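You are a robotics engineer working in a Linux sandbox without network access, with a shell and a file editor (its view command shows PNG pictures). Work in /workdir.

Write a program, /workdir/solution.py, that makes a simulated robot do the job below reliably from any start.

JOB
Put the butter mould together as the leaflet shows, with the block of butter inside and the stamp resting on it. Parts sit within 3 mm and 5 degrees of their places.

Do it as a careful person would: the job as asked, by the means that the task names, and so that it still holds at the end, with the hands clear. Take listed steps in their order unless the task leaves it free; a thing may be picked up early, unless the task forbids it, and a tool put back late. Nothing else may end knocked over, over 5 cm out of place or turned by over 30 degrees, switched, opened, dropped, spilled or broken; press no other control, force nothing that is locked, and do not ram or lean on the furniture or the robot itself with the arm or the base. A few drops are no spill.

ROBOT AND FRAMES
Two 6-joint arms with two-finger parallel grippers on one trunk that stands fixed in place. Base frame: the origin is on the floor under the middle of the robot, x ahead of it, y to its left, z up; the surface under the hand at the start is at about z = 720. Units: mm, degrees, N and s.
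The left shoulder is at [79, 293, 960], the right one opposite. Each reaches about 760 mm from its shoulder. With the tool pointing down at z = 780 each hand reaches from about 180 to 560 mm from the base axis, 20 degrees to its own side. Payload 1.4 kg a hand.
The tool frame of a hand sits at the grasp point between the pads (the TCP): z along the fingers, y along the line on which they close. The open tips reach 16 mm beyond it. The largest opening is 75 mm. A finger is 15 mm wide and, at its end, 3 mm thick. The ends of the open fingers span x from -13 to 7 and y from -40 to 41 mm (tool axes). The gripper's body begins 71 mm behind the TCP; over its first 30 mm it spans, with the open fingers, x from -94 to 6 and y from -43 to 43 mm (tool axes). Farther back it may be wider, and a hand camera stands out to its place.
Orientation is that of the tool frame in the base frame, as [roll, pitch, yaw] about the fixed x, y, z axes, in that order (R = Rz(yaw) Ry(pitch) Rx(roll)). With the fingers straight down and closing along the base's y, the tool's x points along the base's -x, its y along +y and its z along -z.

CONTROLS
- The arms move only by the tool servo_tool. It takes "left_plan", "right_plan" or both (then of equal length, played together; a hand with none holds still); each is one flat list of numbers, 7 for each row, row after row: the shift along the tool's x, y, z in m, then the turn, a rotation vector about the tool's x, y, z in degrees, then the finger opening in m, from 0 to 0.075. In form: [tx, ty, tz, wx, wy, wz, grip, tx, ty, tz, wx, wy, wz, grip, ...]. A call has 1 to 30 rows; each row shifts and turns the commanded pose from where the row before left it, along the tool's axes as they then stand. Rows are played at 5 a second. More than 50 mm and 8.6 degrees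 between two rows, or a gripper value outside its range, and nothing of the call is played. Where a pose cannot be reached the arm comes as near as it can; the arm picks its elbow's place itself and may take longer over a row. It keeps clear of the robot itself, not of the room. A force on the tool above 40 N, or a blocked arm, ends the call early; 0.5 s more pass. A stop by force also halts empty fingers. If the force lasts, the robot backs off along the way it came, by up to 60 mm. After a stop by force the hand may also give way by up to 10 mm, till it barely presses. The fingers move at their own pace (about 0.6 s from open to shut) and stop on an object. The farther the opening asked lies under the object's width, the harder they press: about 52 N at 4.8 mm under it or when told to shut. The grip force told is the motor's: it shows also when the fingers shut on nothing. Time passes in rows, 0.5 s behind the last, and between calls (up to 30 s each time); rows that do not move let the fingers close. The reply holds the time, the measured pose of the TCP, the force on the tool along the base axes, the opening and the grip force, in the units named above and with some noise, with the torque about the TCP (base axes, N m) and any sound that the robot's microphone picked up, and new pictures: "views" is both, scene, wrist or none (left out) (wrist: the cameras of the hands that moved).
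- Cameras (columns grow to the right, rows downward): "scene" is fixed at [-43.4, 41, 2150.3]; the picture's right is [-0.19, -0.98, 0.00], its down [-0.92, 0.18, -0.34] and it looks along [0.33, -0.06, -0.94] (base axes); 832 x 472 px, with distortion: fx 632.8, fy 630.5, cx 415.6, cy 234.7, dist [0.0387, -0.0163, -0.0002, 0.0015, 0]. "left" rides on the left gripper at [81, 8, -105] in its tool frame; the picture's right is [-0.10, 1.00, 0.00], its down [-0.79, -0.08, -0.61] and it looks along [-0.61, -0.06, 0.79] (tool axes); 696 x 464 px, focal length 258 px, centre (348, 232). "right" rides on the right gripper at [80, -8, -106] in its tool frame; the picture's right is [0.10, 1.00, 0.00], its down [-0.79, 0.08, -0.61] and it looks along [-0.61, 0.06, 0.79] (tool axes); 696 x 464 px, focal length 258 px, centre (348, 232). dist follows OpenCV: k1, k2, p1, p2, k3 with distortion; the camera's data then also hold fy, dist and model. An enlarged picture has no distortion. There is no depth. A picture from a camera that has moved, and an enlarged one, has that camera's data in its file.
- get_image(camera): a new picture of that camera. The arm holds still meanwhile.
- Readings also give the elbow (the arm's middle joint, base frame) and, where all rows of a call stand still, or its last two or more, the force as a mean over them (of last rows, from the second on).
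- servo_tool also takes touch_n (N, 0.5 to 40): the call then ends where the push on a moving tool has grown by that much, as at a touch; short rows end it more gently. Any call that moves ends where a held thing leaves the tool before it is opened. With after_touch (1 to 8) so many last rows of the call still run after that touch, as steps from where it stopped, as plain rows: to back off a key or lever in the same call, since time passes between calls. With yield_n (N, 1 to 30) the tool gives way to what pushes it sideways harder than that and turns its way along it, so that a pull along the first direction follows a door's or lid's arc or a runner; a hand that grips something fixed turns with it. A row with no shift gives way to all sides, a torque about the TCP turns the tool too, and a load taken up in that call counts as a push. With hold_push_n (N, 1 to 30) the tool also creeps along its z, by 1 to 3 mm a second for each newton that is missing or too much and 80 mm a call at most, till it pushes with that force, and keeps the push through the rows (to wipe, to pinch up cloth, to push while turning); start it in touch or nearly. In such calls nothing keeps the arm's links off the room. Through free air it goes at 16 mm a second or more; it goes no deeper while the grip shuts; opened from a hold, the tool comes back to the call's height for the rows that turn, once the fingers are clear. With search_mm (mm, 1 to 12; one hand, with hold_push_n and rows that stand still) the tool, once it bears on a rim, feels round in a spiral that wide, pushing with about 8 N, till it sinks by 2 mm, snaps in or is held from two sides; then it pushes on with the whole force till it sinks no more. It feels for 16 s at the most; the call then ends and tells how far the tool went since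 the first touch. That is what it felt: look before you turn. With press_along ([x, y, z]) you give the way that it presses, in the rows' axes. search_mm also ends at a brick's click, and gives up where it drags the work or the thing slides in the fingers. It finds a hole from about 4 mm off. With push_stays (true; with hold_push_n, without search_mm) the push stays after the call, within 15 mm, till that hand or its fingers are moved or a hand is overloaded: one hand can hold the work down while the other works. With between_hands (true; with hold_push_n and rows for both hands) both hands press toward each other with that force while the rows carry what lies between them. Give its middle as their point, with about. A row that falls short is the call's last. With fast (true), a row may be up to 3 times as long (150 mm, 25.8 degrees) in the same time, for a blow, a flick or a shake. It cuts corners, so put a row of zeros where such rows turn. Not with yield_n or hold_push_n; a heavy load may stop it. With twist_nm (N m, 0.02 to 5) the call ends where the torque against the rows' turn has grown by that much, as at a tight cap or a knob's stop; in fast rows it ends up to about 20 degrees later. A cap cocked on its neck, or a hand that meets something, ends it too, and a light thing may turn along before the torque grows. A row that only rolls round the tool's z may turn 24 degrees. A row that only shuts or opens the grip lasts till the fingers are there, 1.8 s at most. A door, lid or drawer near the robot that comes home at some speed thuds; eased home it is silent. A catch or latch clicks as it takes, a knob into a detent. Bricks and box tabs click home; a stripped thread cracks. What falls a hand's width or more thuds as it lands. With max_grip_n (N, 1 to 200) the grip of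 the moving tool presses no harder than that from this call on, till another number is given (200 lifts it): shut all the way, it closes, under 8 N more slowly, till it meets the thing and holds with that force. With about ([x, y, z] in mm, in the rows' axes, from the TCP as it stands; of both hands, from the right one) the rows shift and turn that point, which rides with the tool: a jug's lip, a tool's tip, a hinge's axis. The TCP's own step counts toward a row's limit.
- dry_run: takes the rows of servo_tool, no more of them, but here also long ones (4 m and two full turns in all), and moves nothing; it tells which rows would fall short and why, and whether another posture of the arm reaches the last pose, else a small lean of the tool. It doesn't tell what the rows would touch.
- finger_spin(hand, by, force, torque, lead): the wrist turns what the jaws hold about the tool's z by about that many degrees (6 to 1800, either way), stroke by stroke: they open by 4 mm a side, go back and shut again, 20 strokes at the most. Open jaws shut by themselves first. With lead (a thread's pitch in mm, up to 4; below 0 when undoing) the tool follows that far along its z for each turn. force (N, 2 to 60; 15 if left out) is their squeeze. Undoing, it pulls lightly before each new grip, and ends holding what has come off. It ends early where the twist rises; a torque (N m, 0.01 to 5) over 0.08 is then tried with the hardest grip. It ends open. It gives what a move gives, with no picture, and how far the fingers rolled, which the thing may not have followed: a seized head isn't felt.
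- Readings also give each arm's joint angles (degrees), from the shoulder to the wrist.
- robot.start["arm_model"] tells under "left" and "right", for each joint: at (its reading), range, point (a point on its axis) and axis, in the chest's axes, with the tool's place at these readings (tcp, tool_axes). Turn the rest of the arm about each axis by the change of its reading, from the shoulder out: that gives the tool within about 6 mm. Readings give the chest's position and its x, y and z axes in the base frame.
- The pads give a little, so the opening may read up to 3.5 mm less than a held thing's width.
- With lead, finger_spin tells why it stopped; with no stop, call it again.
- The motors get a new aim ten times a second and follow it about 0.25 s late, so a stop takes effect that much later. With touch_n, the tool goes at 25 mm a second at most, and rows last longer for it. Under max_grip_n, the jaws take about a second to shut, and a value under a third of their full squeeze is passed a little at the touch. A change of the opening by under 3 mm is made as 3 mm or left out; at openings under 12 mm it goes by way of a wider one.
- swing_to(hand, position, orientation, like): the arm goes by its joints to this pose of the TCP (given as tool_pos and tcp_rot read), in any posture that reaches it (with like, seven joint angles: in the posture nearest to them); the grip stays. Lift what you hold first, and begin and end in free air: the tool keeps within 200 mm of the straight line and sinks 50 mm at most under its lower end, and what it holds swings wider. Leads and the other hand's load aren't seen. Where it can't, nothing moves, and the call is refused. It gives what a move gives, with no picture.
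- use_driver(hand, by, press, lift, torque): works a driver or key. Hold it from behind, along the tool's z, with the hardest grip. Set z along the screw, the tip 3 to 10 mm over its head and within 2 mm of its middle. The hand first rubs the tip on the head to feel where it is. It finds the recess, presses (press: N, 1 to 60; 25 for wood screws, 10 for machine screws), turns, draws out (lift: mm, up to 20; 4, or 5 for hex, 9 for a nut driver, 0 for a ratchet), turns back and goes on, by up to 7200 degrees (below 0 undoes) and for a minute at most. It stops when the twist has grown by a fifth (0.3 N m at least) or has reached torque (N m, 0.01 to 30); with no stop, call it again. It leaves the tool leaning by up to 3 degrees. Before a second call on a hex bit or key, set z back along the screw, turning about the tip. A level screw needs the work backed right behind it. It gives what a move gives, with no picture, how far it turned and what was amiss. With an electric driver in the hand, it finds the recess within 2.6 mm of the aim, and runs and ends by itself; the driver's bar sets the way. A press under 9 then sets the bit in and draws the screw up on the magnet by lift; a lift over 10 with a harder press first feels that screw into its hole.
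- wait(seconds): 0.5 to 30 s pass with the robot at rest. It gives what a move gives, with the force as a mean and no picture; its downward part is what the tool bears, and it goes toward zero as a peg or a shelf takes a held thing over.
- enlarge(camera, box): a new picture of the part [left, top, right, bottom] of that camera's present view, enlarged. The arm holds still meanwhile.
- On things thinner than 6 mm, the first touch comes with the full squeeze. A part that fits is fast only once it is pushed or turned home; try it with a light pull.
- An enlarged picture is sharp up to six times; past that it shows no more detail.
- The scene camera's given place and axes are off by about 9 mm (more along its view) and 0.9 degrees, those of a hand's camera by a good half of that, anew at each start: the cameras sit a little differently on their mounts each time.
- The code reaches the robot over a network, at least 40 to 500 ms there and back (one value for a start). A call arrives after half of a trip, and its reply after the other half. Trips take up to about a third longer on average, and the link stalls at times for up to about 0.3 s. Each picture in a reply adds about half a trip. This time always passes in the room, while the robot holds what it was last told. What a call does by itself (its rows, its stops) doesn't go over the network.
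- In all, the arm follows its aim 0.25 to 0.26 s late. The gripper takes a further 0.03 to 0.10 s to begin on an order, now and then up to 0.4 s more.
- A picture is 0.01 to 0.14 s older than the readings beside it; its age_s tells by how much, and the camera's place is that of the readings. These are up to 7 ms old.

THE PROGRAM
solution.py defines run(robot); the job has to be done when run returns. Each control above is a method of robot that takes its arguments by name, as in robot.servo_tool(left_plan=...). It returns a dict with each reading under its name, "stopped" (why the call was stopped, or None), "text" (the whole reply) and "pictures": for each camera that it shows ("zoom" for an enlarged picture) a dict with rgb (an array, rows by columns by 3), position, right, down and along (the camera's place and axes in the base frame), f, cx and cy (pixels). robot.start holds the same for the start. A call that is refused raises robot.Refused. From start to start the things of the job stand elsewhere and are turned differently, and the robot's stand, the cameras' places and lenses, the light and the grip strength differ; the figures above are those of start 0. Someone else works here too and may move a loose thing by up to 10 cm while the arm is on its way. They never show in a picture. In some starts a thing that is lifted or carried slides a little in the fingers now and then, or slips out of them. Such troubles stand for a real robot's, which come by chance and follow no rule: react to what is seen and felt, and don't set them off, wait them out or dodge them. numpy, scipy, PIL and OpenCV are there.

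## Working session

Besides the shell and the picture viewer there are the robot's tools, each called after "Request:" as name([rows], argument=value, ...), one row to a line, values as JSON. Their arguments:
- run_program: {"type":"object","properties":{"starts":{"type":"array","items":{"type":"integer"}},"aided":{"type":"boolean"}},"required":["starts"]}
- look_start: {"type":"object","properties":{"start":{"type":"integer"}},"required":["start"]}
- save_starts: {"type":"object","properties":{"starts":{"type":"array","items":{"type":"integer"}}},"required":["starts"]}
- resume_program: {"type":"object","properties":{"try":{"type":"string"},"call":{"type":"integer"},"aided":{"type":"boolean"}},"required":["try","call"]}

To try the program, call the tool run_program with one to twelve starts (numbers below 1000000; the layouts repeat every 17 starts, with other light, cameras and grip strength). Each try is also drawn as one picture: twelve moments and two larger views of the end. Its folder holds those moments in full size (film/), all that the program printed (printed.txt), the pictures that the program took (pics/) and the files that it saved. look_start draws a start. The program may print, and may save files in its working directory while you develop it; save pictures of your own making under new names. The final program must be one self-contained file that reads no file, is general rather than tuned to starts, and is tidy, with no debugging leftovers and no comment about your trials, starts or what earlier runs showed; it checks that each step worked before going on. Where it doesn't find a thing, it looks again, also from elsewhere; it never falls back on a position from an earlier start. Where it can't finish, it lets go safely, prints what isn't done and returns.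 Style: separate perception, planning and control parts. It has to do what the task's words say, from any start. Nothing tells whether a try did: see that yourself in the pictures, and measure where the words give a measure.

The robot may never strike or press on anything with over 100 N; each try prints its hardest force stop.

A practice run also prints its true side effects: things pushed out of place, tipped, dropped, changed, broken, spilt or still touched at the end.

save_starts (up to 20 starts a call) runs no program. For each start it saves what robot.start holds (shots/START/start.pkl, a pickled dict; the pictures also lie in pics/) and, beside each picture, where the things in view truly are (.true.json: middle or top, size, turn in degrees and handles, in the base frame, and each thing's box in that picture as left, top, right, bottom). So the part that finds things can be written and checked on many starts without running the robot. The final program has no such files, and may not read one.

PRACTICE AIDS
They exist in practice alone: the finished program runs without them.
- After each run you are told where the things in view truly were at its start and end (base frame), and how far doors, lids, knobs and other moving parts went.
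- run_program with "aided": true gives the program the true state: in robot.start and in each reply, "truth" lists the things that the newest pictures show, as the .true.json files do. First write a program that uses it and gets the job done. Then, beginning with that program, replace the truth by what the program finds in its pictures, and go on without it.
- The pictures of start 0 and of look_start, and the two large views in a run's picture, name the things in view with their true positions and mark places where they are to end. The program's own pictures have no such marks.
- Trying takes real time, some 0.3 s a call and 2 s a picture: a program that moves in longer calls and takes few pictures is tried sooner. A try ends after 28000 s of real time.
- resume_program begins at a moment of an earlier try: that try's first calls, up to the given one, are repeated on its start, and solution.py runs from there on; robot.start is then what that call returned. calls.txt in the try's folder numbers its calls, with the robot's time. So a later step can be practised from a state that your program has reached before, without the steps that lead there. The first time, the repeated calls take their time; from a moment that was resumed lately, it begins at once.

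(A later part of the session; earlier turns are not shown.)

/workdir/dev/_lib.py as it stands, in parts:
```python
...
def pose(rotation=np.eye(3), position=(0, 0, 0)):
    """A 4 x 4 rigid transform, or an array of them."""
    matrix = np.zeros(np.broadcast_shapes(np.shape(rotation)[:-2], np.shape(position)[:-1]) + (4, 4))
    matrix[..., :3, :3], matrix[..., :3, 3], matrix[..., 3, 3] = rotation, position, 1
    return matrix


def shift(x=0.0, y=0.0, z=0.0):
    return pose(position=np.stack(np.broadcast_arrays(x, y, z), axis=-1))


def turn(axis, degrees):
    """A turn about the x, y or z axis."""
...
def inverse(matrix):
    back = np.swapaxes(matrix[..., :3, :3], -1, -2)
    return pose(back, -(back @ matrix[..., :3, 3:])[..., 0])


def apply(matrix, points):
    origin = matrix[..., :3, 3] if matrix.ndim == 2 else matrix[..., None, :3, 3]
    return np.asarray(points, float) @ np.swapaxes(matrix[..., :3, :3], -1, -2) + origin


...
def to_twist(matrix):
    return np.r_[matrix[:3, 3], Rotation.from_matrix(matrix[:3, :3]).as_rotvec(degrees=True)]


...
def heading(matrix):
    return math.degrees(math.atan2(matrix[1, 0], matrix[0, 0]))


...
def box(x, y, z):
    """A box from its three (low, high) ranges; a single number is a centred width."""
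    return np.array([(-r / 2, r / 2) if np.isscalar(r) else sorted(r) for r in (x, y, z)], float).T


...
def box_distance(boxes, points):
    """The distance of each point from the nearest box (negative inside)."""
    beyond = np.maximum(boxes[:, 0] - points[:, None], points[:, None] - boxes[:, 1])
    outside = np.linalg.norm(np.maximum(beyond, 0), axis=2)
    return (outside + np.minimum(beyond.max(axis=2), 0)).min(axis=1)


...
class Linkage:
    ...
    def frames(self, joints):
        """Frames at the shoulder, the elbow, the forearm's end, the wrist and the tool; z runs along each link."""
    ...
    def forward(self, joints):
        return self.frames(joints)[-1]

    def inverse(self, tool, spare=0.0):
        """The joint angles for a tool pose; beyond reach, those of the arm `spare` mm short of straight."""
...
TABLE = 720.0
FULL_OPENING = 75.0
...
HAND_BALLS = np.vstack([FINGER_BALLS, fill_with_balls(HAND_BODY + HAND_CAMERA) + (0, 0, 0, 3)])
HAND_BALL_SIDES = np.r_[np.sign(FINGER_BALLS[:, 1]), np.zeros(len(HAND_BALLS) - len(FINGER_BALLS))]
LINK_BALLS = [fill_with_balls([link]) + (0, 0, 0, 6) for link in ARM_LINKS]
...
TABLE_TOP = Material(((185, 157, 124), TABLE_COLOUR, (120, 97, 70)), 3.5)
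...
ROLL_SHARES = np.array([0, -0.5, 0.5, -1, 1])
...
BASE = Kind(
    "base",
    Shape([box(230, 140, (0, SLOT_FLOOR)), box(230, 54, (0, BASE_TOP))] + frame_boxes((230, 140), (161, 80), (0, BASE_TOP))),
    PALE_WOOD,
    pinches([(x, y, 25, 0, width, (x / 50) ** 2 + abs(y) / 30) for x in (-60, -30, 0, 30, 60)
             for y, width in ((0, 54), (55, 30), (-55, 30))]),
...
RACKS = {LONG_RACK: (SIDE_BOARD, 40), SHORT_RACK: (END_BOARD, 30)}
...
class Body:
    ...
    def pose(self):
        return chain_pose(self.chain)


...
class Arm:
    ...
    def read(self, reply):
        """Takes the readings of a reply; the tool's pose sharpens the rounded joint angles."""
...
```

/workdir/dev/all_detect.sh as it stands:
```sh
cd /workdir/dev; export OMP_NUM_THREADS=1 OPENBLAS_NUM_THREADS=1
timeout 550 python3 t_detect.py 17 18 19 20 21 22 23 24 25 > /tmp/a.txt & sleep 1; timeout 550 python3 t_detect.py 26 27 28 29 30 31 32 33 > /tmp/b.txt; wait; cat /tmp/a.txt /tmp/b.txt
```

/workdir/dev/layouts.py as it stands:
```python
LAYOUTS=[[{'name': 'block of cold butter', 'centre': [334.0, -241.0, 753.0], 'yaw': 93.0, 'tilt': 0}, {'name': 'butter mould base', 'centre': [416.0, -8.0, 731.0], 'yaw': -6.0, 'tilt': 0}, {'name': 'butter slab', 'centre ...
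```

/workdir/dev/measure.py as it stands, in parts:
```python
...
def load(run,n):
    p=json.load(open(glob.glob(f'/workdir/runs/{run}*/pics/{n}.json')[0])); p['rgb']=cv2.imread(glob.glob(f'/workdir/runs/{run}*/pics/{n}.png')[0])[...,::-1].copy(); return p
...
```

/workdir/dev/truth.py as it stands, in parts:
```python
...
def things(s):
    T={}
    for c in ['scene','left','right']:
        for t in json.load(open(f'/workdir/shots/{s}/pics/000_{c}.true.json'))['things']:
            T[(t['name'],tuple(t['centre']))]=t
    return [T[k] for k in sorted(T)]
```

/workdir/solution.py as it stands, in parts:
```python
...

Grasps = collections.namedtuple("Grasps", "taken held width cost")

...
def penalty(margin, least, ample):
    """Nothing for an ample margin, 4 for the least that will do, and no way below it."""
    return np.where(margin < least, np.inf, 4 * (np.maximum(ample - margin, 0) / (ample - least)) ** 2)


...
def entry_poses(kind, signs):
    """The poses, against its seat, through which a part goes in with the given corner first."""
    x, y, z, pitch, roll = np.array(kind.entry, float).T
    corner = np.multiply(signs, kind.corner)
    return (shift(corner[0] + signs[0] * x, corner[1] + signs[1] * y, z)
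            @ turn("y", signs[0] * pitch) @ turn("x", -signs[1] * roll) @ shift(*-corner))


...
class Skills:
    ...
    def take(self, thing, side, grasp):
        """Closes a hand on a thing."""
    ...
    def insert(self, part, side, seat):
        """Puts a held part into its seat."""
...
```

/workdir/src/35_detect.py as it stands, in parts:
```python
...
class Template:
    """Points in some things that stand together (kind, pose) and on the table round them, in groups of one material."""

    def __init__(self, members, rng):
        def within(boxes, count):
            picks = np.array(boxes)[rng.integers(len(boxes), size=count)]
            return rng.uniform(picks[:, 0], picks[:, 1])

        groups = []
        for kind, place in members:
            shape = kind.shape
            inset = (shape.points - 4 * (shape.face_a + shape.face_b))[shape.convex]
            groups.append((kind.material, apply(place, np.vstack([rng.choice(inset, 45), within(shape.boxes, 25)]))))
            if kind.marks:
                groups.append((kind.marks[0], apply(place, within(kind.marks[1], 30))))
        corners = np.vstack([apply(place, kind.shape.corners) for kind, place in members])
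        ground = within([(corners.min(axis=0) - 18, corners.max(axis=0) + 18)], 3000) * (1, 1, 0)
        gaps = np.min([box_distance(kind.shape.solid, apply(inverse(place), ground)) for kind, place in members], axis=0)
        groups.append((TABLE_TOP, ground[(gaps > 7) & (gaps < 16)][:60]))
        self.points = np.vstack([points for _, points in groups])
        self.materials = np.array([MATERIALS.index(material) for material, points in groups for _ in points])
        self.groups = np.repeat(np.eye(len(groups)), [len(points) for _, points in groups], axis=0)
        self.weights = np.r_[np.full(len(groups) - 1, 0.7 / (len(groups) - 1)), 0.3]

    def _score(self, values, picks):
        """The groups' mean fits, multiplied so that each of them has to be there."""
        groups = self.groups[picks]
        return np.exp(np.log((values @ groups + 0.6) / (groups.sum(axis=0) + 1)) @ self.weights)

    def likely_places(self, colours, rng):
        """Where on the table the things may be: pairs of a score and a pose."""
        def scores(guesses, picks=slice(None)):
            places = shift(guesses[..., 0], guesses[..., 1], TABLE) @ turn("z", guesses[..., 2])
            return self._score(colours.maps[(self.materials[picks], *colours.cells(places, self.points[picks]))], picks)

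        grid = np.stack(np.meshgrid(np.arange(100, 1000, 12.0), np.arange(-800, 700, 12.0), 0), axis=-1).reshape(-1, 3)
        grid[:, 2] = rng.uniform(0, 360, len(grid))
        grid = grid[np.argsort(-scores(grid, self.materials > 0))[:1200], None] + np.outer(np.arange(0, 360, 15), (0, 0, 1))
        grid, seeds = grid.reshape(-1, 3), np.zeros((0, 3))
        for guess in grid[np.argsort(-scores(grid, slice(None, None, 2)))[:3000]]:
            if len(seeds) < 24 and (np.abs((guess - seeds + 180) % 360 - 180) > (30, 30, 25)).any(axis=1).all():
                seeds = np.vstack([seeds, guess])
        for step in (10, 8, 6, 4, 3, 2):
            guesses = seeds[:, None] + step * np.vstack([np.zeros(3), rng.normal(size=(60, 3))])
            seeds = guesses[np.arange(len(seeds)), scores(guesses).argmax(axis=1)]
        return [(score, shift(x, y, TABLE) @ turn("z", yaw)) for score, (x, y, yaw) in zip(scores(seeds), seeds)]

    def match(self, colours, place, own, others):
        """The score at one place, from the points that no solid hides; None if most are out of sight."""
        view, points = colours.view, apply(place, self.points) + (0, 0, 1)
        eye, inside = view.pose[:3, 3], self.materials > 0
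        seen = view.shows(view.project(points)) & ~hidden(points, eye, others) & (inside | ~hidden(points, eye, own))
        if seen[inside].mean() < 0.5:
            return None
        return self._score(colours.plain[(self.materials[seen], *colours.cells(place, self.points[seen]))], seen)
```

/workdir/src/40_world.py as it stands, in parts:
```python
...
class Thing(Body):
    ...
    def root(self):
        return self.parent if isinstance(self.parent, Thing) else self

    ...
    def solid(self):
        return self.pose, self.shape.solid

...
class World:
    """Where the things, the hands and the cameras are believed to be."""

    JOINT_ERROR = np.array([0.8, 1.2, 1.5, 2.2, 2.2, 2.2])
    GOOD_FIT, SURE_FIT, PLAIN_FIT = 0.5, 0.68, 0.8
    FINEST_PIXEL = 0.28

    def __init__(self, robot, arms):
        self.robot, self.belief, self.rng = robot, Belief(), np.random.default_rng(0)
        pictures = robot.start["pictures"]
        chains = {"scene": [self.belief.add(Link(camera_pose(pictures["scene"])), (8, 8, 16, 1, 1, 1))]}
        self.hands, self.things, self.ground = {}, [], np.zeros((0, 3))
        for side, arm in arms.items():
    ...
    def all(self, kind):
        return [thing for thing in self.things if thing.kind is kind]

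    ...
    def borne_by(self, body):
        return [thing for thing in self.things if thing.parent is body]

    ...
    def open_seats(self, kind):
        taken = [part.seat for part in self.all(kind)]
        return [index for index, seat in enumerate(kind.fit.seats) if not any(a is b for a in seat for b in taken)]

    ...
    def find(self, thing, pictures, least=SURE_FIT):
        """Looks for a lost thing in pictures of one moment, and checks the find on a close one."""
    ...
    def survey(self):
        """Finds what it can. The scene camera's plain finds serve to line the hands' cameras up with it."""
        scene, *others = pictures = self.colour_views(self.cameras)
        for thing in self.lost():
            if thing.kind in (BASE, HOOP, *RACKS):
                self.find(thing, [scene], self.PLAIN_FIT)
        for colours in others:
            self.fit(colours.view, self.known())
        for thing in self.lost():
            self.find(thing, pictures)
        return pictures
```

```bash
cd /workdir && python3 - <<'EOF'
p='/workdir/src/35_detect.py'; s=open(p).read()
s=s.replace('''        groups.append((TABLE_TOP, ground[(gaps > 7) & (gaps < 16)][:60]))
        self.points''','''        ring = ground[(gaps > 7) & (gaps < 16)]
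        groups += [(TABLE_TOP, ring[:40]), (groups[0][0], ring[40:80])]
        self.points''')
s=s.replace('''        self.weights = np.r_[np.full(len(groups) - 1, 0.7 / (len(groups) - 1)), 0.3]
''','''        self.weights = np.r_[np.full(len(groups) - 2, 0.65 / (len(groups) - 2)), 0.12, 0.23]
        self.inside, self.unwanted = ~self.groups[:, -2:].any(axis=1), self.groups[:, -1]
''')
s=s.replace('''        groups = self.groups[picks]
''','''        groups, values = self.groups[picks], np.abs(self.unwanted[picks] - values)
''')
s=s.replace("scores(grid, self.materials > 0)","scores(grid, self.inside)")
s=s.replace("eye, inside = view.pose[:3, 3], self.materials > 0","eye, inside = view.pose[:3, 3], self.inside")
s=s.replace('''"""Points in some things that stand together (kind, pose) and on the table round them, in groups of one material."""''','''"""Groups of points of one material each: in some things that stand together (kind, pose), and round them.

    Round them the table should show, and their own material should not.
    """''')
open(p,'w').write(s)
p='/workdir/src/40_world.py'; s=open(p).read()
s=s.replace("self.find(thing, [scene], self.PLAIN_FIT)","self.find(thing, [scene], self.CLEAR_FIT)")
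s=s.replace("GOOD_FIT, SURE_FIT, PLAIN_FIT = 0.5, 0.68, 0.8","GOOD_FIT, SURE_FIT, CLEAR_FIT, PLAIN_FIT = 0.5, 0.68, 0.75, 0.82")
open(p,'w').write(s)
EOF
bash dev/all_detect.sh; python3 -c "
import sys; sys.path.insert(0,'dev')
from layouts import LAYOUTS
print([(i,l[0]['centre'][2],l[0]['tilt']) for i,l in enumerate(LAYOUTS)])"
```

```text
17 True LOST ['slab'] err 10/1 long : 0.78(s77)[5/-0] 0.64(s67)[13/-66] | butte: 0.73(l65s73r85)[10/1] 0.51(s72l50r87)[16/13] | slab:NONE 0.59(s70l65r-)[34/-80] 0.50(s55l23r-)[627/-79] 19s
18 True LOST [] err 5/1 long : 0.79(s87)[10/-0] 0.59(s58)[435/-61] 18s
19 True LOST [] err 4/2 long : 0.81(s88) | short: 0.81(s81)[10/-0] 0.58(s58)[285/-23] | leafl: 0.85(r87s86l86) | stamp: 0.77(s82l-r-)[2/2] 0.71(s79l-r-)[5/18] | slab: 0.82(s86l-r-)[0/1] 0.69(s71l-r-)[29/-89] 24s
20 True LOST [] err 3/1 long :NONE 0.75(s73)[6/-0] 0.65(s70)[26/83] | short: 0.77(s74)[15/0] 0.65(s67)[160/-83] | long : 0.82(r85s77l78)[2/0] 0.64(l78s66r60)[22/-81] 24s
21 True LOST [] err 4/1 base: 0.81(s94)[7/0] 0.73(s80)[47/0] | long : 0.76(s75)[6/0] 0.68(s67)[21/84] | leafl: 0.81(s85l78r82) 16s
22 True LOST [] err 5/1 base: 0.81(s93)[17/-0] 0.65(s70)[72/-0] | long : 0.81(s83)[13/0] 0.69(s73)[1/81] | short: 0.82(s83)[13/-0] 0.70(s79)[26/-27] 15s
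23 True LOST [] err 8/1 base: 0.82(s86)[20/0] 0.67(s70)[60/-0] | long : 0.79(s81)[28/1] 0.67(s70)[30/80] | hoop: 0.83(s89)[34/0] 0.59(s64)[520/67] 14s
24 True LOST [] err 12/1 long : 0.77(s80)[18/-0] 0.67(s66)[58/32] 15s
25 True LOST [] err 5/1 base: 0.79(s95)[20/1] 0.69(s71)[63/0] | long : 0.80(s85) | short: 0.82(s84)[17/0] 0.70(s70)[22/23] | stamp: 0.82(r88s-l-)[4/0] 0.61(s54l-r-)[146/-6] 16s
26 True LOST [] err 10/4 long : 0.78(s76)[10/0] 0.66(s68)[16/78] | short: 0.80(s84)[8/-0] 0.58(s77)[444/-14] | butte: 0.78(s89l-r-)[8/-4] 0.71(s87l-r-)[18/39] 16s
27 True LOST ['slab'] err 13/2 long : 0.78(s80)[9/0] 0.65(s67)[38/-76] | short: 0.81(s85)[8/1] 0.65(s58)[7/-90] | hoop:NONE 0.60(s63)[430/-84] 0.59(s63)[438/-85] | butte: 0.85(r86s84l89)[6/2] 0.64(s83l-r68)[18/-61] | slab:NONE 0.59(s61l42r-)[651/70] 0.59(s62l44r-)[649/65] 19s
28 True LOST [] err 6/1 base:NONE 0.64(s67)[396/87] 0.64(s67)[456/89] | long : 0.80(s80) | short:NONE 0.58(s58)[762/-1] 0.58(s64)[700/-1] | base: 0.78(r91s51l86)[2/-0] | butte: 0.78(s85l85r67)[1/1] 0.52(s86l62r5)[88/89] 27s
29 True LOST ['short rack'] err 8/1 base: 0.80(s92)[11/0] 0.68(s75)[82/-0] | long :NONE  | short:NONE 0.66(s58)[884/-52] 0.66(s55)[887/-39] | short:NONE 0.62(r81s-l57)[476/0] 0.56(s52l-r-)[275/53] | butte: 0.81(s78l-r-)[7/-0] 0.77(s74l-r-)[23/74] 20s
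30 True LOST [] err 3/1 long : 0.80(s89) 16s
31 True LOST [] err 6/1 long : 0.78(s80)[14/-0] 0.62(s63)[23/-73] 14s
32 True LOST [] err 8/1 long : 0.79(s83)[14/1] 0.64(s61)[82/-4] | short: 0.81(s83)[15/2] 0.64(s64)[6/-86] 17s
33 True LOST [] err 4/1 long : 0.75(s70)[22/-0] 0.66(s68)[47/-71] | short: 0.80(s80)[17/-1] 0.64(s71)[415/-19] 15s
[(0, 753.0, 0), (1, 753.0, 0), (2, 751.0, 10), (3, 743.0, 0), (4, 743.0, 0), (5, 743.0, 0), (6, 743.0, 0), (7, 743.0, 0), (8, 743.0, 0), (9, 749.0, 14), (10, 753.0, 0), (11, 743.0, 0), (12, 743.0, 0), (13, 743.0, 0), (14, 743.0, 0), (15, 750.0, 10), (16, 750.0, 14)]
```

```bash
cd /workdir && grep -v "^  look" runs/011_start5/printed.txt | cut -c1-190 | head -60; tail -5 runs/011_start5/calls.txt | cut -c1-300
```

```text
True
True
===== side board 0.0 left [-3.  0. 61.  0.  0.  0.]
in hand [ 1.15  0.44 -1.    0.61 -0.15  0.08] 11.5
REL [ 5.69 -3.08 14.85 -8.05 -3.77 -0.1 ] wanted [ 5.75 -2.94 12.41 -8.   -3.99 -0.28] sd [0.08 0.1  0.12 0.13 0.07 0.06] base [437.78 124.31] -169.1
REL [ 6.92  0.61 12.94 -8.63 -4.11 -0.05] wanted [ 5.75  4.06  9.41 -8.   -3.99 -0.28] sd [0.08 0.12 0.12 0.13 0.07 0.07] base [437.77 124.25] -169.1
REL [ 9.12  0.81  9.5  -0.4  -4.2   0.39] wanted [ 5.81  2.    6.58  0.   -4.    0.  ] sd [0.09 0.12 0.14 0.14 0.07 0.06] base [437.46 125.06] -169.3
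REL [-0.23 -0.2   7.8  -0.21 -4.79  0.22] wanted [-5.19  0.    5.58  0.   -4.    0.  ] sd [0.1  0.11 0.15 0.14 0.07 0.06] base [437.75 125.29] -169.5
REL [-0.1   0.26  1.3   0.43 -0.86 -0.26] wanted [-4.  0. -3.  0.  0.  0.] sd [0.09 0.13 0.16 0.16 0.07 0.07] base [438.02 125.15] -169.4
REL [ 0.23  0.33 -0.13  0.06  0.07 -0.23] wanted [ 0.  0. -8.  0.  0.  0.] sd [0.1  0.13 0.16 0.16 0.07 0.07] base [438.   125.46] -169.5
REL [ 4.86 -2.52 -5.22 -2.   -0.15 -0.35] wanted [0. 0. 0. 0. 0. 0.] sd [0.94 0.51 0.82 0.44 0.59 0.11] base [437.91 125.49] -169.4
===== side board 1.1608056216753182 left [-17.  -0.  61.   0.   0. 180.]
in hand [-3.21  0.77  0.24  0.79  0.68  0.23] 11.5
REL [ 4.88  3.05 15.58  7.85 -4.16  0.34] wanted [ 5.75  2.94 12.41  8.   -3.99  0.28] sd [0.2  0.11 0.14 0.13 0.12 0.09] base [436.66 126.64] -169.5
REL [ 5.    2.09 14.77  8.86 -3.88 -0.44] wanted [ 5.75 -4.06  9.41  8.   -3.99  0.28] sd [0.17 0.12 0.13 0.13 0.11 0.09] base [436.62 126.88] -169.4
REL [ 3.23  0.26  7.32  0.6  -3.55 -0.36] wanted [ 5.81 -2.    6.58  0.   -4.    0.  ] sd [0.31 0.15 0.3  0.16 0.19 0.12] base [436.55 126.44] -169.5
REL [-1.81  0.73  7.99  0.13 -5.02 -0.01] wanted [-5.19  0.    5.58  0.   -4.    0.  ] sd [0.17 0.13 0.16 0.15 0.13 0.1 ] base [435.91 127.27] -169.5
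REL [-1.92  0.12 -1.76  0.11 -0.76 -0.37] wanted [-4.  0. -3.  0.  0.  0.] sd [0.27 0.18 0.28 0.18 0.21 0.1 ] base [435.95 126.75] -169.5
REL [-1.97  0.47 -1.11  0.43 -0.64 -0.28] wanted [ 0.  0. -8.  0.  0.  0.] sd [0.15 0.16 0.16 0.16 0.12 0.11] base [436.3  126.84] -169.7
REL [-1.83  0.18 -1.53  0.78 -1.02 -0.05] wanted [0. 0. 0. 0. 0. 0.] sd [0.58 0.33 0.55 0.28 0.46 0.1 ] base [436.12 126.85] -169.6
===== end board 5.092609615631076e-05 left [-3.  0. 52.  0.  0.  0.]
in hand [ 1.51  0.45  0.91  0.47 -0.82  0.13] 9.0
REL [-0.23  1.26 61.23  7.83 -7.62  0.78] wanted [ 1.59  2.95 61.14  7.99 -7.99  0.56] sd [0.21 0.17 0.29 0.16 0.18 0.19] base [435.56 126.5 ] -169.7
REL [ 0.91 -0.89 61.92  8.44 -8.02  1.06] wanted [ 1.59 -3.05 58.14  7.99 -7.99  0.56] sd [0.2  0.17 0.29 0.16 0.18 0.19] base [435.56 126.62] -169.7
REL [-0.06 -0.68 62.23  0.21 -8.51 -0.14] wanted [-2.31 -1.   55.45  0.   -8.    0.  ] sd [0.26 0.22 0.34 0.18 0.21 0.22] base [435.35 127.05] -169.5
REL [-0.79 -0.01 57.84  0.13 -0.44  0.56] wanted [-2.  0. 46.  0.  0.  0.] sd [0.36 0.24 0.35 0.2  0.25 0.23] base [435.06 127.  ] -169.3
REL [-1.23  0.7  57.46  0.77 -0.23  0.04] wanted [ 0.  0. 25.  0.  0.  0.] sd [0.37 0.19 0.33 0.18 0.24 0.2 ] base [435.73 126.41] -169.7
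REL [-0.2   1.06 54.62  0.97 -0.36  0.24] wanted [ 0.  0. -6.  0.  0.  0.] sd [0.43 0.19 0.51 0.18 0.26 0.21] base [436.07 126.22] -169.8
REL [ 7.99  5.82  0.2   1.07 -1.41 -0.09] wanted [0. 0. 0. 0. 0. 0.] sd [1.5 1.5 2.  2.  2.  1. ] base [436.09 126.23] -169.8
===== end board 0.1111111111111111 left [ -4.     0.    51.39   0.   -10.     0.  ]
in hand [ 1.58  0.    1.17  0.18 -0.21  0.06] 9.0
REL [ 1.75  2.44 63.09  8.   -7.97  0.44] wanted [ 1.59  2.95 61.14  7.99 -7.99  0.56] sd [0.25 0.17 0.19 0.14 0.22 0.16] base [435.87 126.28] -170.0
REL [ 1.24 -2.12 61.29  8.06 -8.26  0.69] wanted [ 1.59 -3.05 58.14  7.99 -7.99  0.56] sd [0.28 0.19 0.19 0.14 0.21 0.18] base [435.8  126.35] -170.0
REL [-0.78  0.32 57.24  0.29 -8.18 -0.52] wanted [-2.31 -1.   55.45  0.   -8.    0.  ] sd [0.34 0.19 0.18 0.15 0.23 0.17] base [435.74 126.41] -169.9
REL [-1.28  1.79 48.54  0.28  0.01  0.05] wanted [-2.  0. 46.  0.  0.  0.] sd [0.36 0.21 0.24 0.16 0.23 0.18] base [435.7  126.41] -170.0
REL [ 0.1   0.88 26.26  0.05 -0.12 -0.12] wanted [ 0.  0. 25.  0.  0.  0.] sd [0.34 0.2  0.25 0.16 0.25 0.19] base [435.69 126.36] -169.9
REL [ 0.14  0.48  2.37  0.12 -0.08 -0.13] wanted [ 0.  0. -6.  0.  0.  0.] sd [0.35 0.23 0.27 0.17 0.29 0.23] base [435.7  126.43] -169.8
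REL [ 1.35  1.2  -0.31 -1.57 -0.52  0.04] wanted [0. 0. 0. 0. 0. 0.] sd [0.7  0.24 0.18 0.28 0.43 0.24] base [435.64 126.41] -169.8
===== hoop 4.063990839167932 right [ 73.1    4.87  21.61 -15.69 -15.69 -89.  ]
in hand [ 0.05  0.74 -1.35  0.31  0.25 -0.17] 11.2
REL [ 2.85  6.57 16.91 -4.67  1.84  0.06] wanted [ 3.16  4.15 15.85 -5.    2.    0.09] sd [0.1  0.14 0.1  0.1  0.08 0.09] base [436.29 125.85] -169.9
REL [-2.6  -0.15 14.87 -4.72  1.69 -0.14] wanted [-2.84 -2.85 13.85 -5.    2.    0.09] sd [0.09 0.11 0.1  0.1  0.08 0.08] base [436.25 125.84] -169.9
REL [-2.51 -1.04  5.87 -0.3  -0.11 -0.03] wanted [-2. -2.  4.  0.  0.  0.] sd [0.11 0.13 0.09 0.09 0.08 0.1 ] base [436.16 125.86] -170.0
REL [-2.01 -0.39  0.2  -0.19 -0.25 -0.28] wanted [ 0.  0. -6.  0.  0.  0.] sd [0.13 0.14 0.11 0.1  0.09 0.12] base [435.85 126.28] -170.0
REL [-3.9  -0.3  -1.22 -0.74 -0.64 -0.19] wanted [0. 0. 0. 0. 0. 0.] sd [0.14 0.22 0.22 0.17 0.16 0.16] base [436.11 126.  ] -170.1
===== butter 3.8022425899883965 left [ -4.87   0.    49.61   0.   -20.     0.  ]
MISHAP the left arm was stopped: out of reach
244 371.8 s enlarge
245 372.7 s enlarge
246 376.1 s servo_tool
247 377.8 s servo_tool
248 381.8 s servo_tool
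```

```bash
cd /workdir && cat > src/25_room.py <<'EOF'
def placed_balls(frames, balls):
    centres = apply(frames, balls[..., :3])
    return np.concatenate([centres, np.broadcast_to(balls[..., 3:], centres.shape[:-1] + (1,))], axis=-1)


def hand_balls(tools, openings):
    apart = np.multiply.outer(np.multiply.outer(openings, HAND_BALL_SIDES / 2), (0, 1, 0, 0))
    return placed_balls(tools, HAND_BALLS + apart)


def clearance(balls, solids, enough=60.0):
    """For each set of balls, the gap to the nearest solid. A solid is a pose and its boxes."""
    flat = balls.reshape(-1, 4)
    gaps = np.full(len(flat), enough)
    for frame, boxes in solids:
        local = apply(inverse(frame), flat[:, :3])
        beyond = np.maximum(boxes[:, 0].min(axis=0) - local, local - boxes[:, 1].max(axis=0)).max(axis=1)
        near = np.flatnonzero(beyond - flat[:, 3] < gaps)
        gaps[near] = np.minimum(gaps[near], box_distance(boxes, local[near]) - flat[near, 3])
    return gaps.reshape(balls.shape[:-1]).min(axis=-1, initial=enough)
EOF
cat > src/60_routes.py <<'EOF'
# ----------------------------------------------------------------------------
# Planning
# ----------------------------------------------------------------------------

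# An idle arm waits at its post, from where its camera watches the work. From the lookouts it searches.
POST = np.array([-33.5, 6, 97.5, 78, 65, -31.5])
LOOKOUTS = np.array([(10, 15, 92, 70, 90, 0), (45, 15, 92, 70, 90, 0), (25, 40, 55, 60, 90, 0), (-15, 15, 92, 70, 90, 0.0)])
TABLE_SOLID = (np.eye(4), np.array([box(4000, 4000, (0, TABLE))]))
TRUNK_SOLID = (np.eye(4), np.array([box((-250, 130), 330, (0, 1500)), box((-20, 120), (240, 360), (0, 1010)),
                                    box((-20, 120), (-360, -240), (0, 1010))]))


def other(side):
    return "left" if side == "right" else "right"


class Router:
    """Finds ways for an arm through the room. It works in true joint angles and moves nothing."""

    def __init__(self, world):
        self.world = world

    def within_reach(self, side, tools, spare=2.0):
        """The joint angles for some tool poses, or the nearest that the arm can take."""
        linkage = self.world.hands[side].linkage
        return np.clip(linkage.inverse(tools, spare), linkage.LOW, linkage.HIGH)

    def _balls(self, side, tools):
        """Balls that fill a hand and its load."""
        hand = self.world.hands[side]
        loads = [placed_balls(tools @ load.link.value, load.shape.balls) for load in self.world.borne_by(hand)]
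        return np.concatenate([hand_balls(tools, hand.width)] + loads, axis=-2)

    def gaps(self, side, joints):
        """The room round an arm and its load in some postures."""
        hand = self.world.hands[side]
        *links, _, tools = hand.linkage.frames(joints)
        balls = self._balls(side, tools)
        whole = np.concatenate([balls] + [placed_balls(*pair) for pair in zip(links, LINK_BALLS)], axis=-2)
        return np.min([clearance(balls, [TRUNK_SOLID]), clearance(whole, self.world.hands[other(side)].solids(), 85) - 25,
                       clearance(whole, [TABLE_SOLID] + self.world.solids(self.world.borne_by(hand)))], axis=0)

    def _is_clear(self, side, path):
        """Whether a path keeps its distance; it may begin and end close to things."""
        joints = np.vstack([np.linspace(a, b, 2 + int(np.abs(b - a).max() / 2)) for a, b in zip(path, path[1:])])
        gaps, points = self.gaps(side, joints), self.world.hands[side].linkage.forward(joints)[:, :3, 3]
        needed = [gaps[end] - 2 + 0.25 * np.linalg.norm(points - points[end], axis=1) for end in (0, -1)]
        return bool((gaps >= np.minimum(np.minimum(*needed), 25)).all())

    def route(self, side, goal):
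        """Joint targets that lead to `goal` over everything on the table, or None."""
        hand, rng = self.world.hands[side], self.world.rng
        if self.gaps(side, goal) < 2:
            return None
        ends = hand.linkage.forward([hand.joints, goal])
        balls = self._balls(side, ends)
        lowest = (balls[..., 2] - balls[..., 3]).min(axis=1) - TABLE
        detours = [list(self.within_reach(side, shift(z=np.maximum(height - lowest, 0)) @ ends, 8.0))
                   for height in (90, 115, 145, 190, 250)]
        for _ in range(40):
            first, last = detours[rng.integers(1, 5)]
            middle = (first + last) / 2 + rng.normal(size=6) * (10, 15, 20, 20, 20, 10)
            detours.append([first, np.clip(middle, hand.linkage.LOW + 3, hand.linkage.HIGH - 3), last])
        return next((vias + [goal] for vias in detours if self._is_clear(side, [hand.joints] + vias + [goal])), None)
EOF
cat > src/62_plan.py <<'EOF'
# The ways in which one hand can hold a thing: the tool's pose on it before and after the fingers shut.
Holds = collections.namedtuple("Holds", "taken held width cost")
# A thing's move by one hand to a seat (in the base's frame) or else to a place on the table.
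Carry = collections.namedtuple("Carry", "cost thing side taken held width seat place", defaults=[None] * 7)
NO_WAY = Carry(np.inf)


def cheapest(carries):
    return min(carries, key=lambda carry: carry.cost, default=NO_WAY)


def penalty(margin, least, ample):
    """Nothing for an ample margin, 4 for the least that will do, and no way below it."""
    return np.where(margin < least, np.inf, 4 * (np.maximum(ample - margin, 0) / (ample - least)) ** 2)


def reach_cost(linkage, tools, rise):
    """How near its limits an arm is at some poses, and `rise` mm above them."""
    return penalty(np.minimum(*(linkage.margin(linkage.inverse(shift(z=z) @ tools)) for z in (0, rise))), 4, 24)


def offset(place, home):
    """How far (mm) and by how many degrees one place lies off another."""
    twist = to_twist(inverse(home) @ place)
    return np.array([np.linalg.norm(twist[:3]), np.linalg.norm(twist[3:])])


def release_opening(width):
    return np.minimum(width + 9, FULL_OPENING)


@functools.cache
def seat_costs(kind, index):
    """How cramped the hand is in the mould with each grasp: an array for each pose of one seat."""
    fit = kind.fit
    earlier = [(seat[0], step.shape.solid) for step in STEPS[:STEPS.index(kind)] for seat in step.fit.seats]
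    others = [(seat[0], kind.shape.solid) for seat in fit.seats if seat is not fit.seats[index]]
    mould = [(np.eye(4), BASE.shape.solid)] + earlier + others
    return [penalty(clearance(hand_balls(shift(z=fit.drop) @ seat @ kind.grasps.tools[:, 0],
                                         release_opening(kind.grasps.width)), mould), 0.5, 5) for seat in fit.seats[index]]


def entry_poses(fit, signs):
    """The poses, against its seat, through which a part goes in with the given corner first."""
    x, y, z, pitch, roll, yaw = np.array(fit.entry, float).T
    corner = np.multiply(signs, fit.corner)
    return (shift(corner[0] + signs[0] * x, corner[1] + signs[1] * y, z) @ turn("z", yaw)
            @ turn("y", signs[0] * pitch) @ turn("x", -signs[1] * roll) @ shift(*-corner))


class Planner:
    """Chooses what to carry next, how to hold it and where to put it. It moves nothing."""

    LIFT = 26.0                 # how far a thing is lifted straight up
    DETOUR = 9.0                # the cost of an extra carry
    HOPELESS = 30.0             # the cost put on a part that has no way into the mould yet

    def __init__(self, world):
        self.world, self.failed, self.homes = world, [], {}

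    def _obstacles(self, without):
        return [TABLE_SOLID, TRUNK_SOLID] + self.world.solids(without)

    # Holding

    def discourage(self, carry):
        """Makes grasps like one that has failed less likely to be chosen again."""
        self.failed.append(carry)

    def _takes(self, thing, root_place=None, without=()):
        """The holds of each hand on a thing: where it lies, or with whatever it stands in put at `root_place`."""
        grasps, family = thing.kind.grasps, self.world.family(thing)
        moved = np.eye(4) if root_place is None else root_place @ inverse(thing.root.pose)
        solids = self._obstacles(family + list(without))
        solids += [(moved @ member.pose, member.shape.solid) for member in family if member not in without]
        tools = moved @ thing.pose @ grasps.tools
        reach = {side: reach_cost(hand.linkage, tools, self.LIFT) for side, hand in self.world.hands.items()}
        costs, usable = grasps.cost[:, None] + 1.5 * ROLL_SHARES ** 2, np.nonzero(np.isfinite(np.minimum(*reach.values())))
        openings = np.minimum(grasps.width[usable[0]] + thing.kind.play, FULL_OPENING)
        costs[usable] += penalty(clearance(hand_balls(tools[usable], openings), solids, 6.0), 1, 6)
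        takes = {}
        for side in reach:
            total = costs + reach[side]
            for carry in self.failed:
                if carry.thing is thing and carry.side == side:
                    total += 2 * np.exp(-3 * ((grasps.tools - carry.taken)[..., :3, :3] ** 2).sum(axis=(2, 3)))
            taken = grasps.tools[np.arange(len(total)), total.argmin(axis=1)]
            takes[side] = Holds(taken, grasps.tools[:, 0], grasps.width, total.min(axis=1))
        return takes

    @staticmethod
    def _present_hold(thing):
        hand, tool = thing.parent, inverse(thing.link.value)[None]
        return {hand.name: Holds(tool, tool, np.array([hand.width]), np.zeros(1))}

    def _deliver(self, thing, takes, place, rise, cramped, obstacles, room):
        """The best of some holds for bringing a thing down to a pose from `rise` mm above it."""
        carries = []
        for side, holds in takes.items():
            usable = np.flatnonzero(np.isfinite(holds.cost + cramped))
            costs = (holds.cost + cramped)[usable]
            costs = costs + reach_cost(self.world.hands[side].linkage, place @ holds.held[usable], rise)
            order = np.argsort(costs)[:min(10, np.isfinite(costs).sum())]
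            balls = hand_balls(place @ holds.held[usable[order]], release_opening(holds.width[usable[order]]))
            costs = costs[order] + penalty(clearance(balls, obstacles, room[1]), *room)
            carries += [Carry(cost, thing, side, holds.taken[i], holds.held[i], holds.width[i])
                        for cost, i in zip(costs, usable[order])]
        return cheapest(carries)

    # Into the mould

    def _to_mould(self, part, takes, seats, base_place):
        fit = part.kind.fit
        obstacles = self._obstacles([part] + self.world.family(self.world.base))
        return cheapest(self._deliver(part, takes, base_place @ shift(z=fit.drop) @ seat, fit.rim + 6 - fit.drop,
                                      cramped, obstacles, (6.0, 22.0))._replace(seat=seat)
                        for index in seats for seat, cramped in zip(fit.seats[index], seat_costs(part.kind, index)))

    def _straight_in(self, parts):
        """The best first carry of some like parts into the mould, with a thought for the one that then remains."""
        seats, base, options = self.world.open_seats(parts[0].kind), self.world.base.pose, []
        for first in parts:
            takes = self._takes(first)
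            later = [(part, self._takes(part, without=[first])) for part in parts if part is not first]
            for seat in seats:
                carry = self._to_mould(first, takes, [seat], base)
                rest = sum(min(self._to_mould(*pair, set(seats) - {seat}, base).cost, self.HOPELESS) for pair in later)
                options.append((carry.cost + 0.9 * rest, carry))
        return min(options, key=lambda option: option[0])[1]

    def entries(self, part, seat):
        """The ways into a seat for a part as it is held: pairs of a cost and poses in the base's frame; the best first."""
        hand, fit, grip, ways = part.parent, part.kind.fit, inverse(part.link.value), []
        for signs in itertools.product((1, -1), repeat=2):
            poses = seat @ entry_poses(fit, signs)
            tools = self.world.base.pose @ np.array([*poses[:-1], shift(z=fit.drop) @ seat]) @ grip
            room = clearance(hand_balls(tools, hand.width), self._obstacles([part])).min()
            margin = hand.linkage.margin(hand.linkage.inverse(tools)).min()
            lever = np.linalg.norm(np.multiply(signs, fit.corner) - grip[:2, 3])
            ways.append((penalty(margin, -3, 20) + penalty(room, -3, 4) + lever / 60, poses))
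        return sorted((way for way in ways if np.isfinite(way[0])), key=lambda way: way[0])

    # Onto the table

    def _free_places(self, thing, places):
        """Those of some places where a thing, with what stands in it, has room on the known part of the table."""
        members = [(np.eye(4), thing.shape)] + [(one.link.value, one.shape) for one in self.world.borne_by(thing)]
        balls = np.vstack([placed_balls(place, shape.balls) for place, shape in members])
        solids, edges = self.world.solids([thing] + self.world.borne_by(thing)), ConvexHull(self.world.ground[:, :2]).equations
        beyond = apply(places, 0.8 * thing.shape.corners)[..., :2] @ edges[:, :2].T + edges[:, 2]
        places = places[beyond.max(axis=(1, 2)) < 0]
        if thing.kind.fit:
            return places[clearance(placed_balls(places, balls), solids, 30.0) > 25][:150]
        least = min(8, clearance(placed_balls(thing.pose, balls), solids) - 2)
        places = places[clearance(placed_balls(places, balls), solids, 15.0) > least + 4][:400]
        paths = (np.array(slide_path(thing.pose, place)) for place in places)
        return [path[-1] for path in paths if clearance(placed_balls(path, balls), solids, 10.0).min() > least]

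    def _places_round(self, place, spread, count=1500):
        x, y, yaw = self.world.rng.normal(size=(3, count)) * np.c_[list(spread)]
        return shift(place[0, 3] + x, place[1, 3] + y, TABLE) @ turn("z", heading(place) + yaw)

    def _resting_places(self, part):
        places, rests = self._places_round(shift(400), (120, 250, 180)), np.array(part.kind.rests)
        return places @ rests[self.world.rng.integers(-len(rests), len(rests), len(places)).clip(0)]

    def _to_table(self, thing, takes, places, outlook):
        """The best carry of a thing to one of some places, given the cost of what would follow from each."""
        obstacles, carries, best = self._obstacles([thing] + self.world.borne_by(thing)), [], NO_WAY
        for place in self._free_places(thing, places):
            carry = self._deliver(thing, takes, place, self.LIFT, 0.0, obstacles, (1.0, 8.0))
            effort = offset(place, thing.pose) @ ((1 / 300, 0) if thing.kind.fit else (1 / 50, 1 / 30))
            carries.append(carry._replace(cost=carry.cost + effort, place=place))
        for carry in sorted(carries, key=lambda carry: carry.cost):
            if carry.cost < best.cost:
                best = cheapest([best, carry._replace(cost=carry.cost + outlook(carry.place))])
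        return best

    def _slide(self, thing, outlook, home=None):
        places = self._places_round(thing.pose, (65, 65, 25)) if home is None else self._places_round(home, (12, 12, 5), 80)
        return self._to_table(thing, self._takes(thing), places, outlook)

    # What comes next

    def _base_slide(self):
        """A slide of the empty base to where the hands can work on it much better, if there is one."""
        base, parts = self.world.base, [part for kind in STEPS for part in self.world.all(kind)]
        takes = {part: {side: holds._replace(cost=np.minimum(holds.cost, self.DETOUR + 4 + part.kind.grasps.cost))
                        for side, holds in self._takes(part).items()} for part in parts}

        def outlook(place):
            return sum(min(self.HOPELESS, *(self._to_mould(part, takes[part], [seat], place).cost for part in self.world.all(kind)))
                       for kind in STEPS for seat in range(len(kind.fit.seats)))

        as_it_is = outlook(base.pose)
        slide = self._slide(base, outlook) if as_it_is > 2 * self.DETOUR else NO_WAY
        return slide if slide.cost + self.DETOUR < as_it_is else None

    def _towards_mould(self, parts):
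        """A carry into the mould; or, where that is hard, a slide of the part's rack or a new start from the table."""
        direct, seats, base = self._straight_in(parts), self.world.open_seats(parts[0].kind), self.world.base.pose
        detours = []
        for part in parts if direct.cost > self.DETOUR + 2 else ():
            def from_rack(place):
                return self._to_mould(part, self._takes(part, place), seats, base).cost

            if part.root.kind in RACKS:
                detours.append(self._slide(part.root, from_rack))
            detours.append(self._regrasp(part, self._takes(part)))
        detour = cheapest(detours)
        return direct if direct.cost <= detour.cost + self.DETOUR / 2 else detour

    def _regrasp(self, part, takes):
        """A carry to a place on the table from which a part can be taken anew."""
        seats, base = self.world.open_seats(part.kind), self.world.base.pose

        def outlook(place):
            return min(self._to_mould(part, self._takes_at(part, place), seats, base).cost, self.HOPELESS)

        return self._to_table(part, takes, self._resting_places(part), outlook)
EOF
```

```text
(no output)
```

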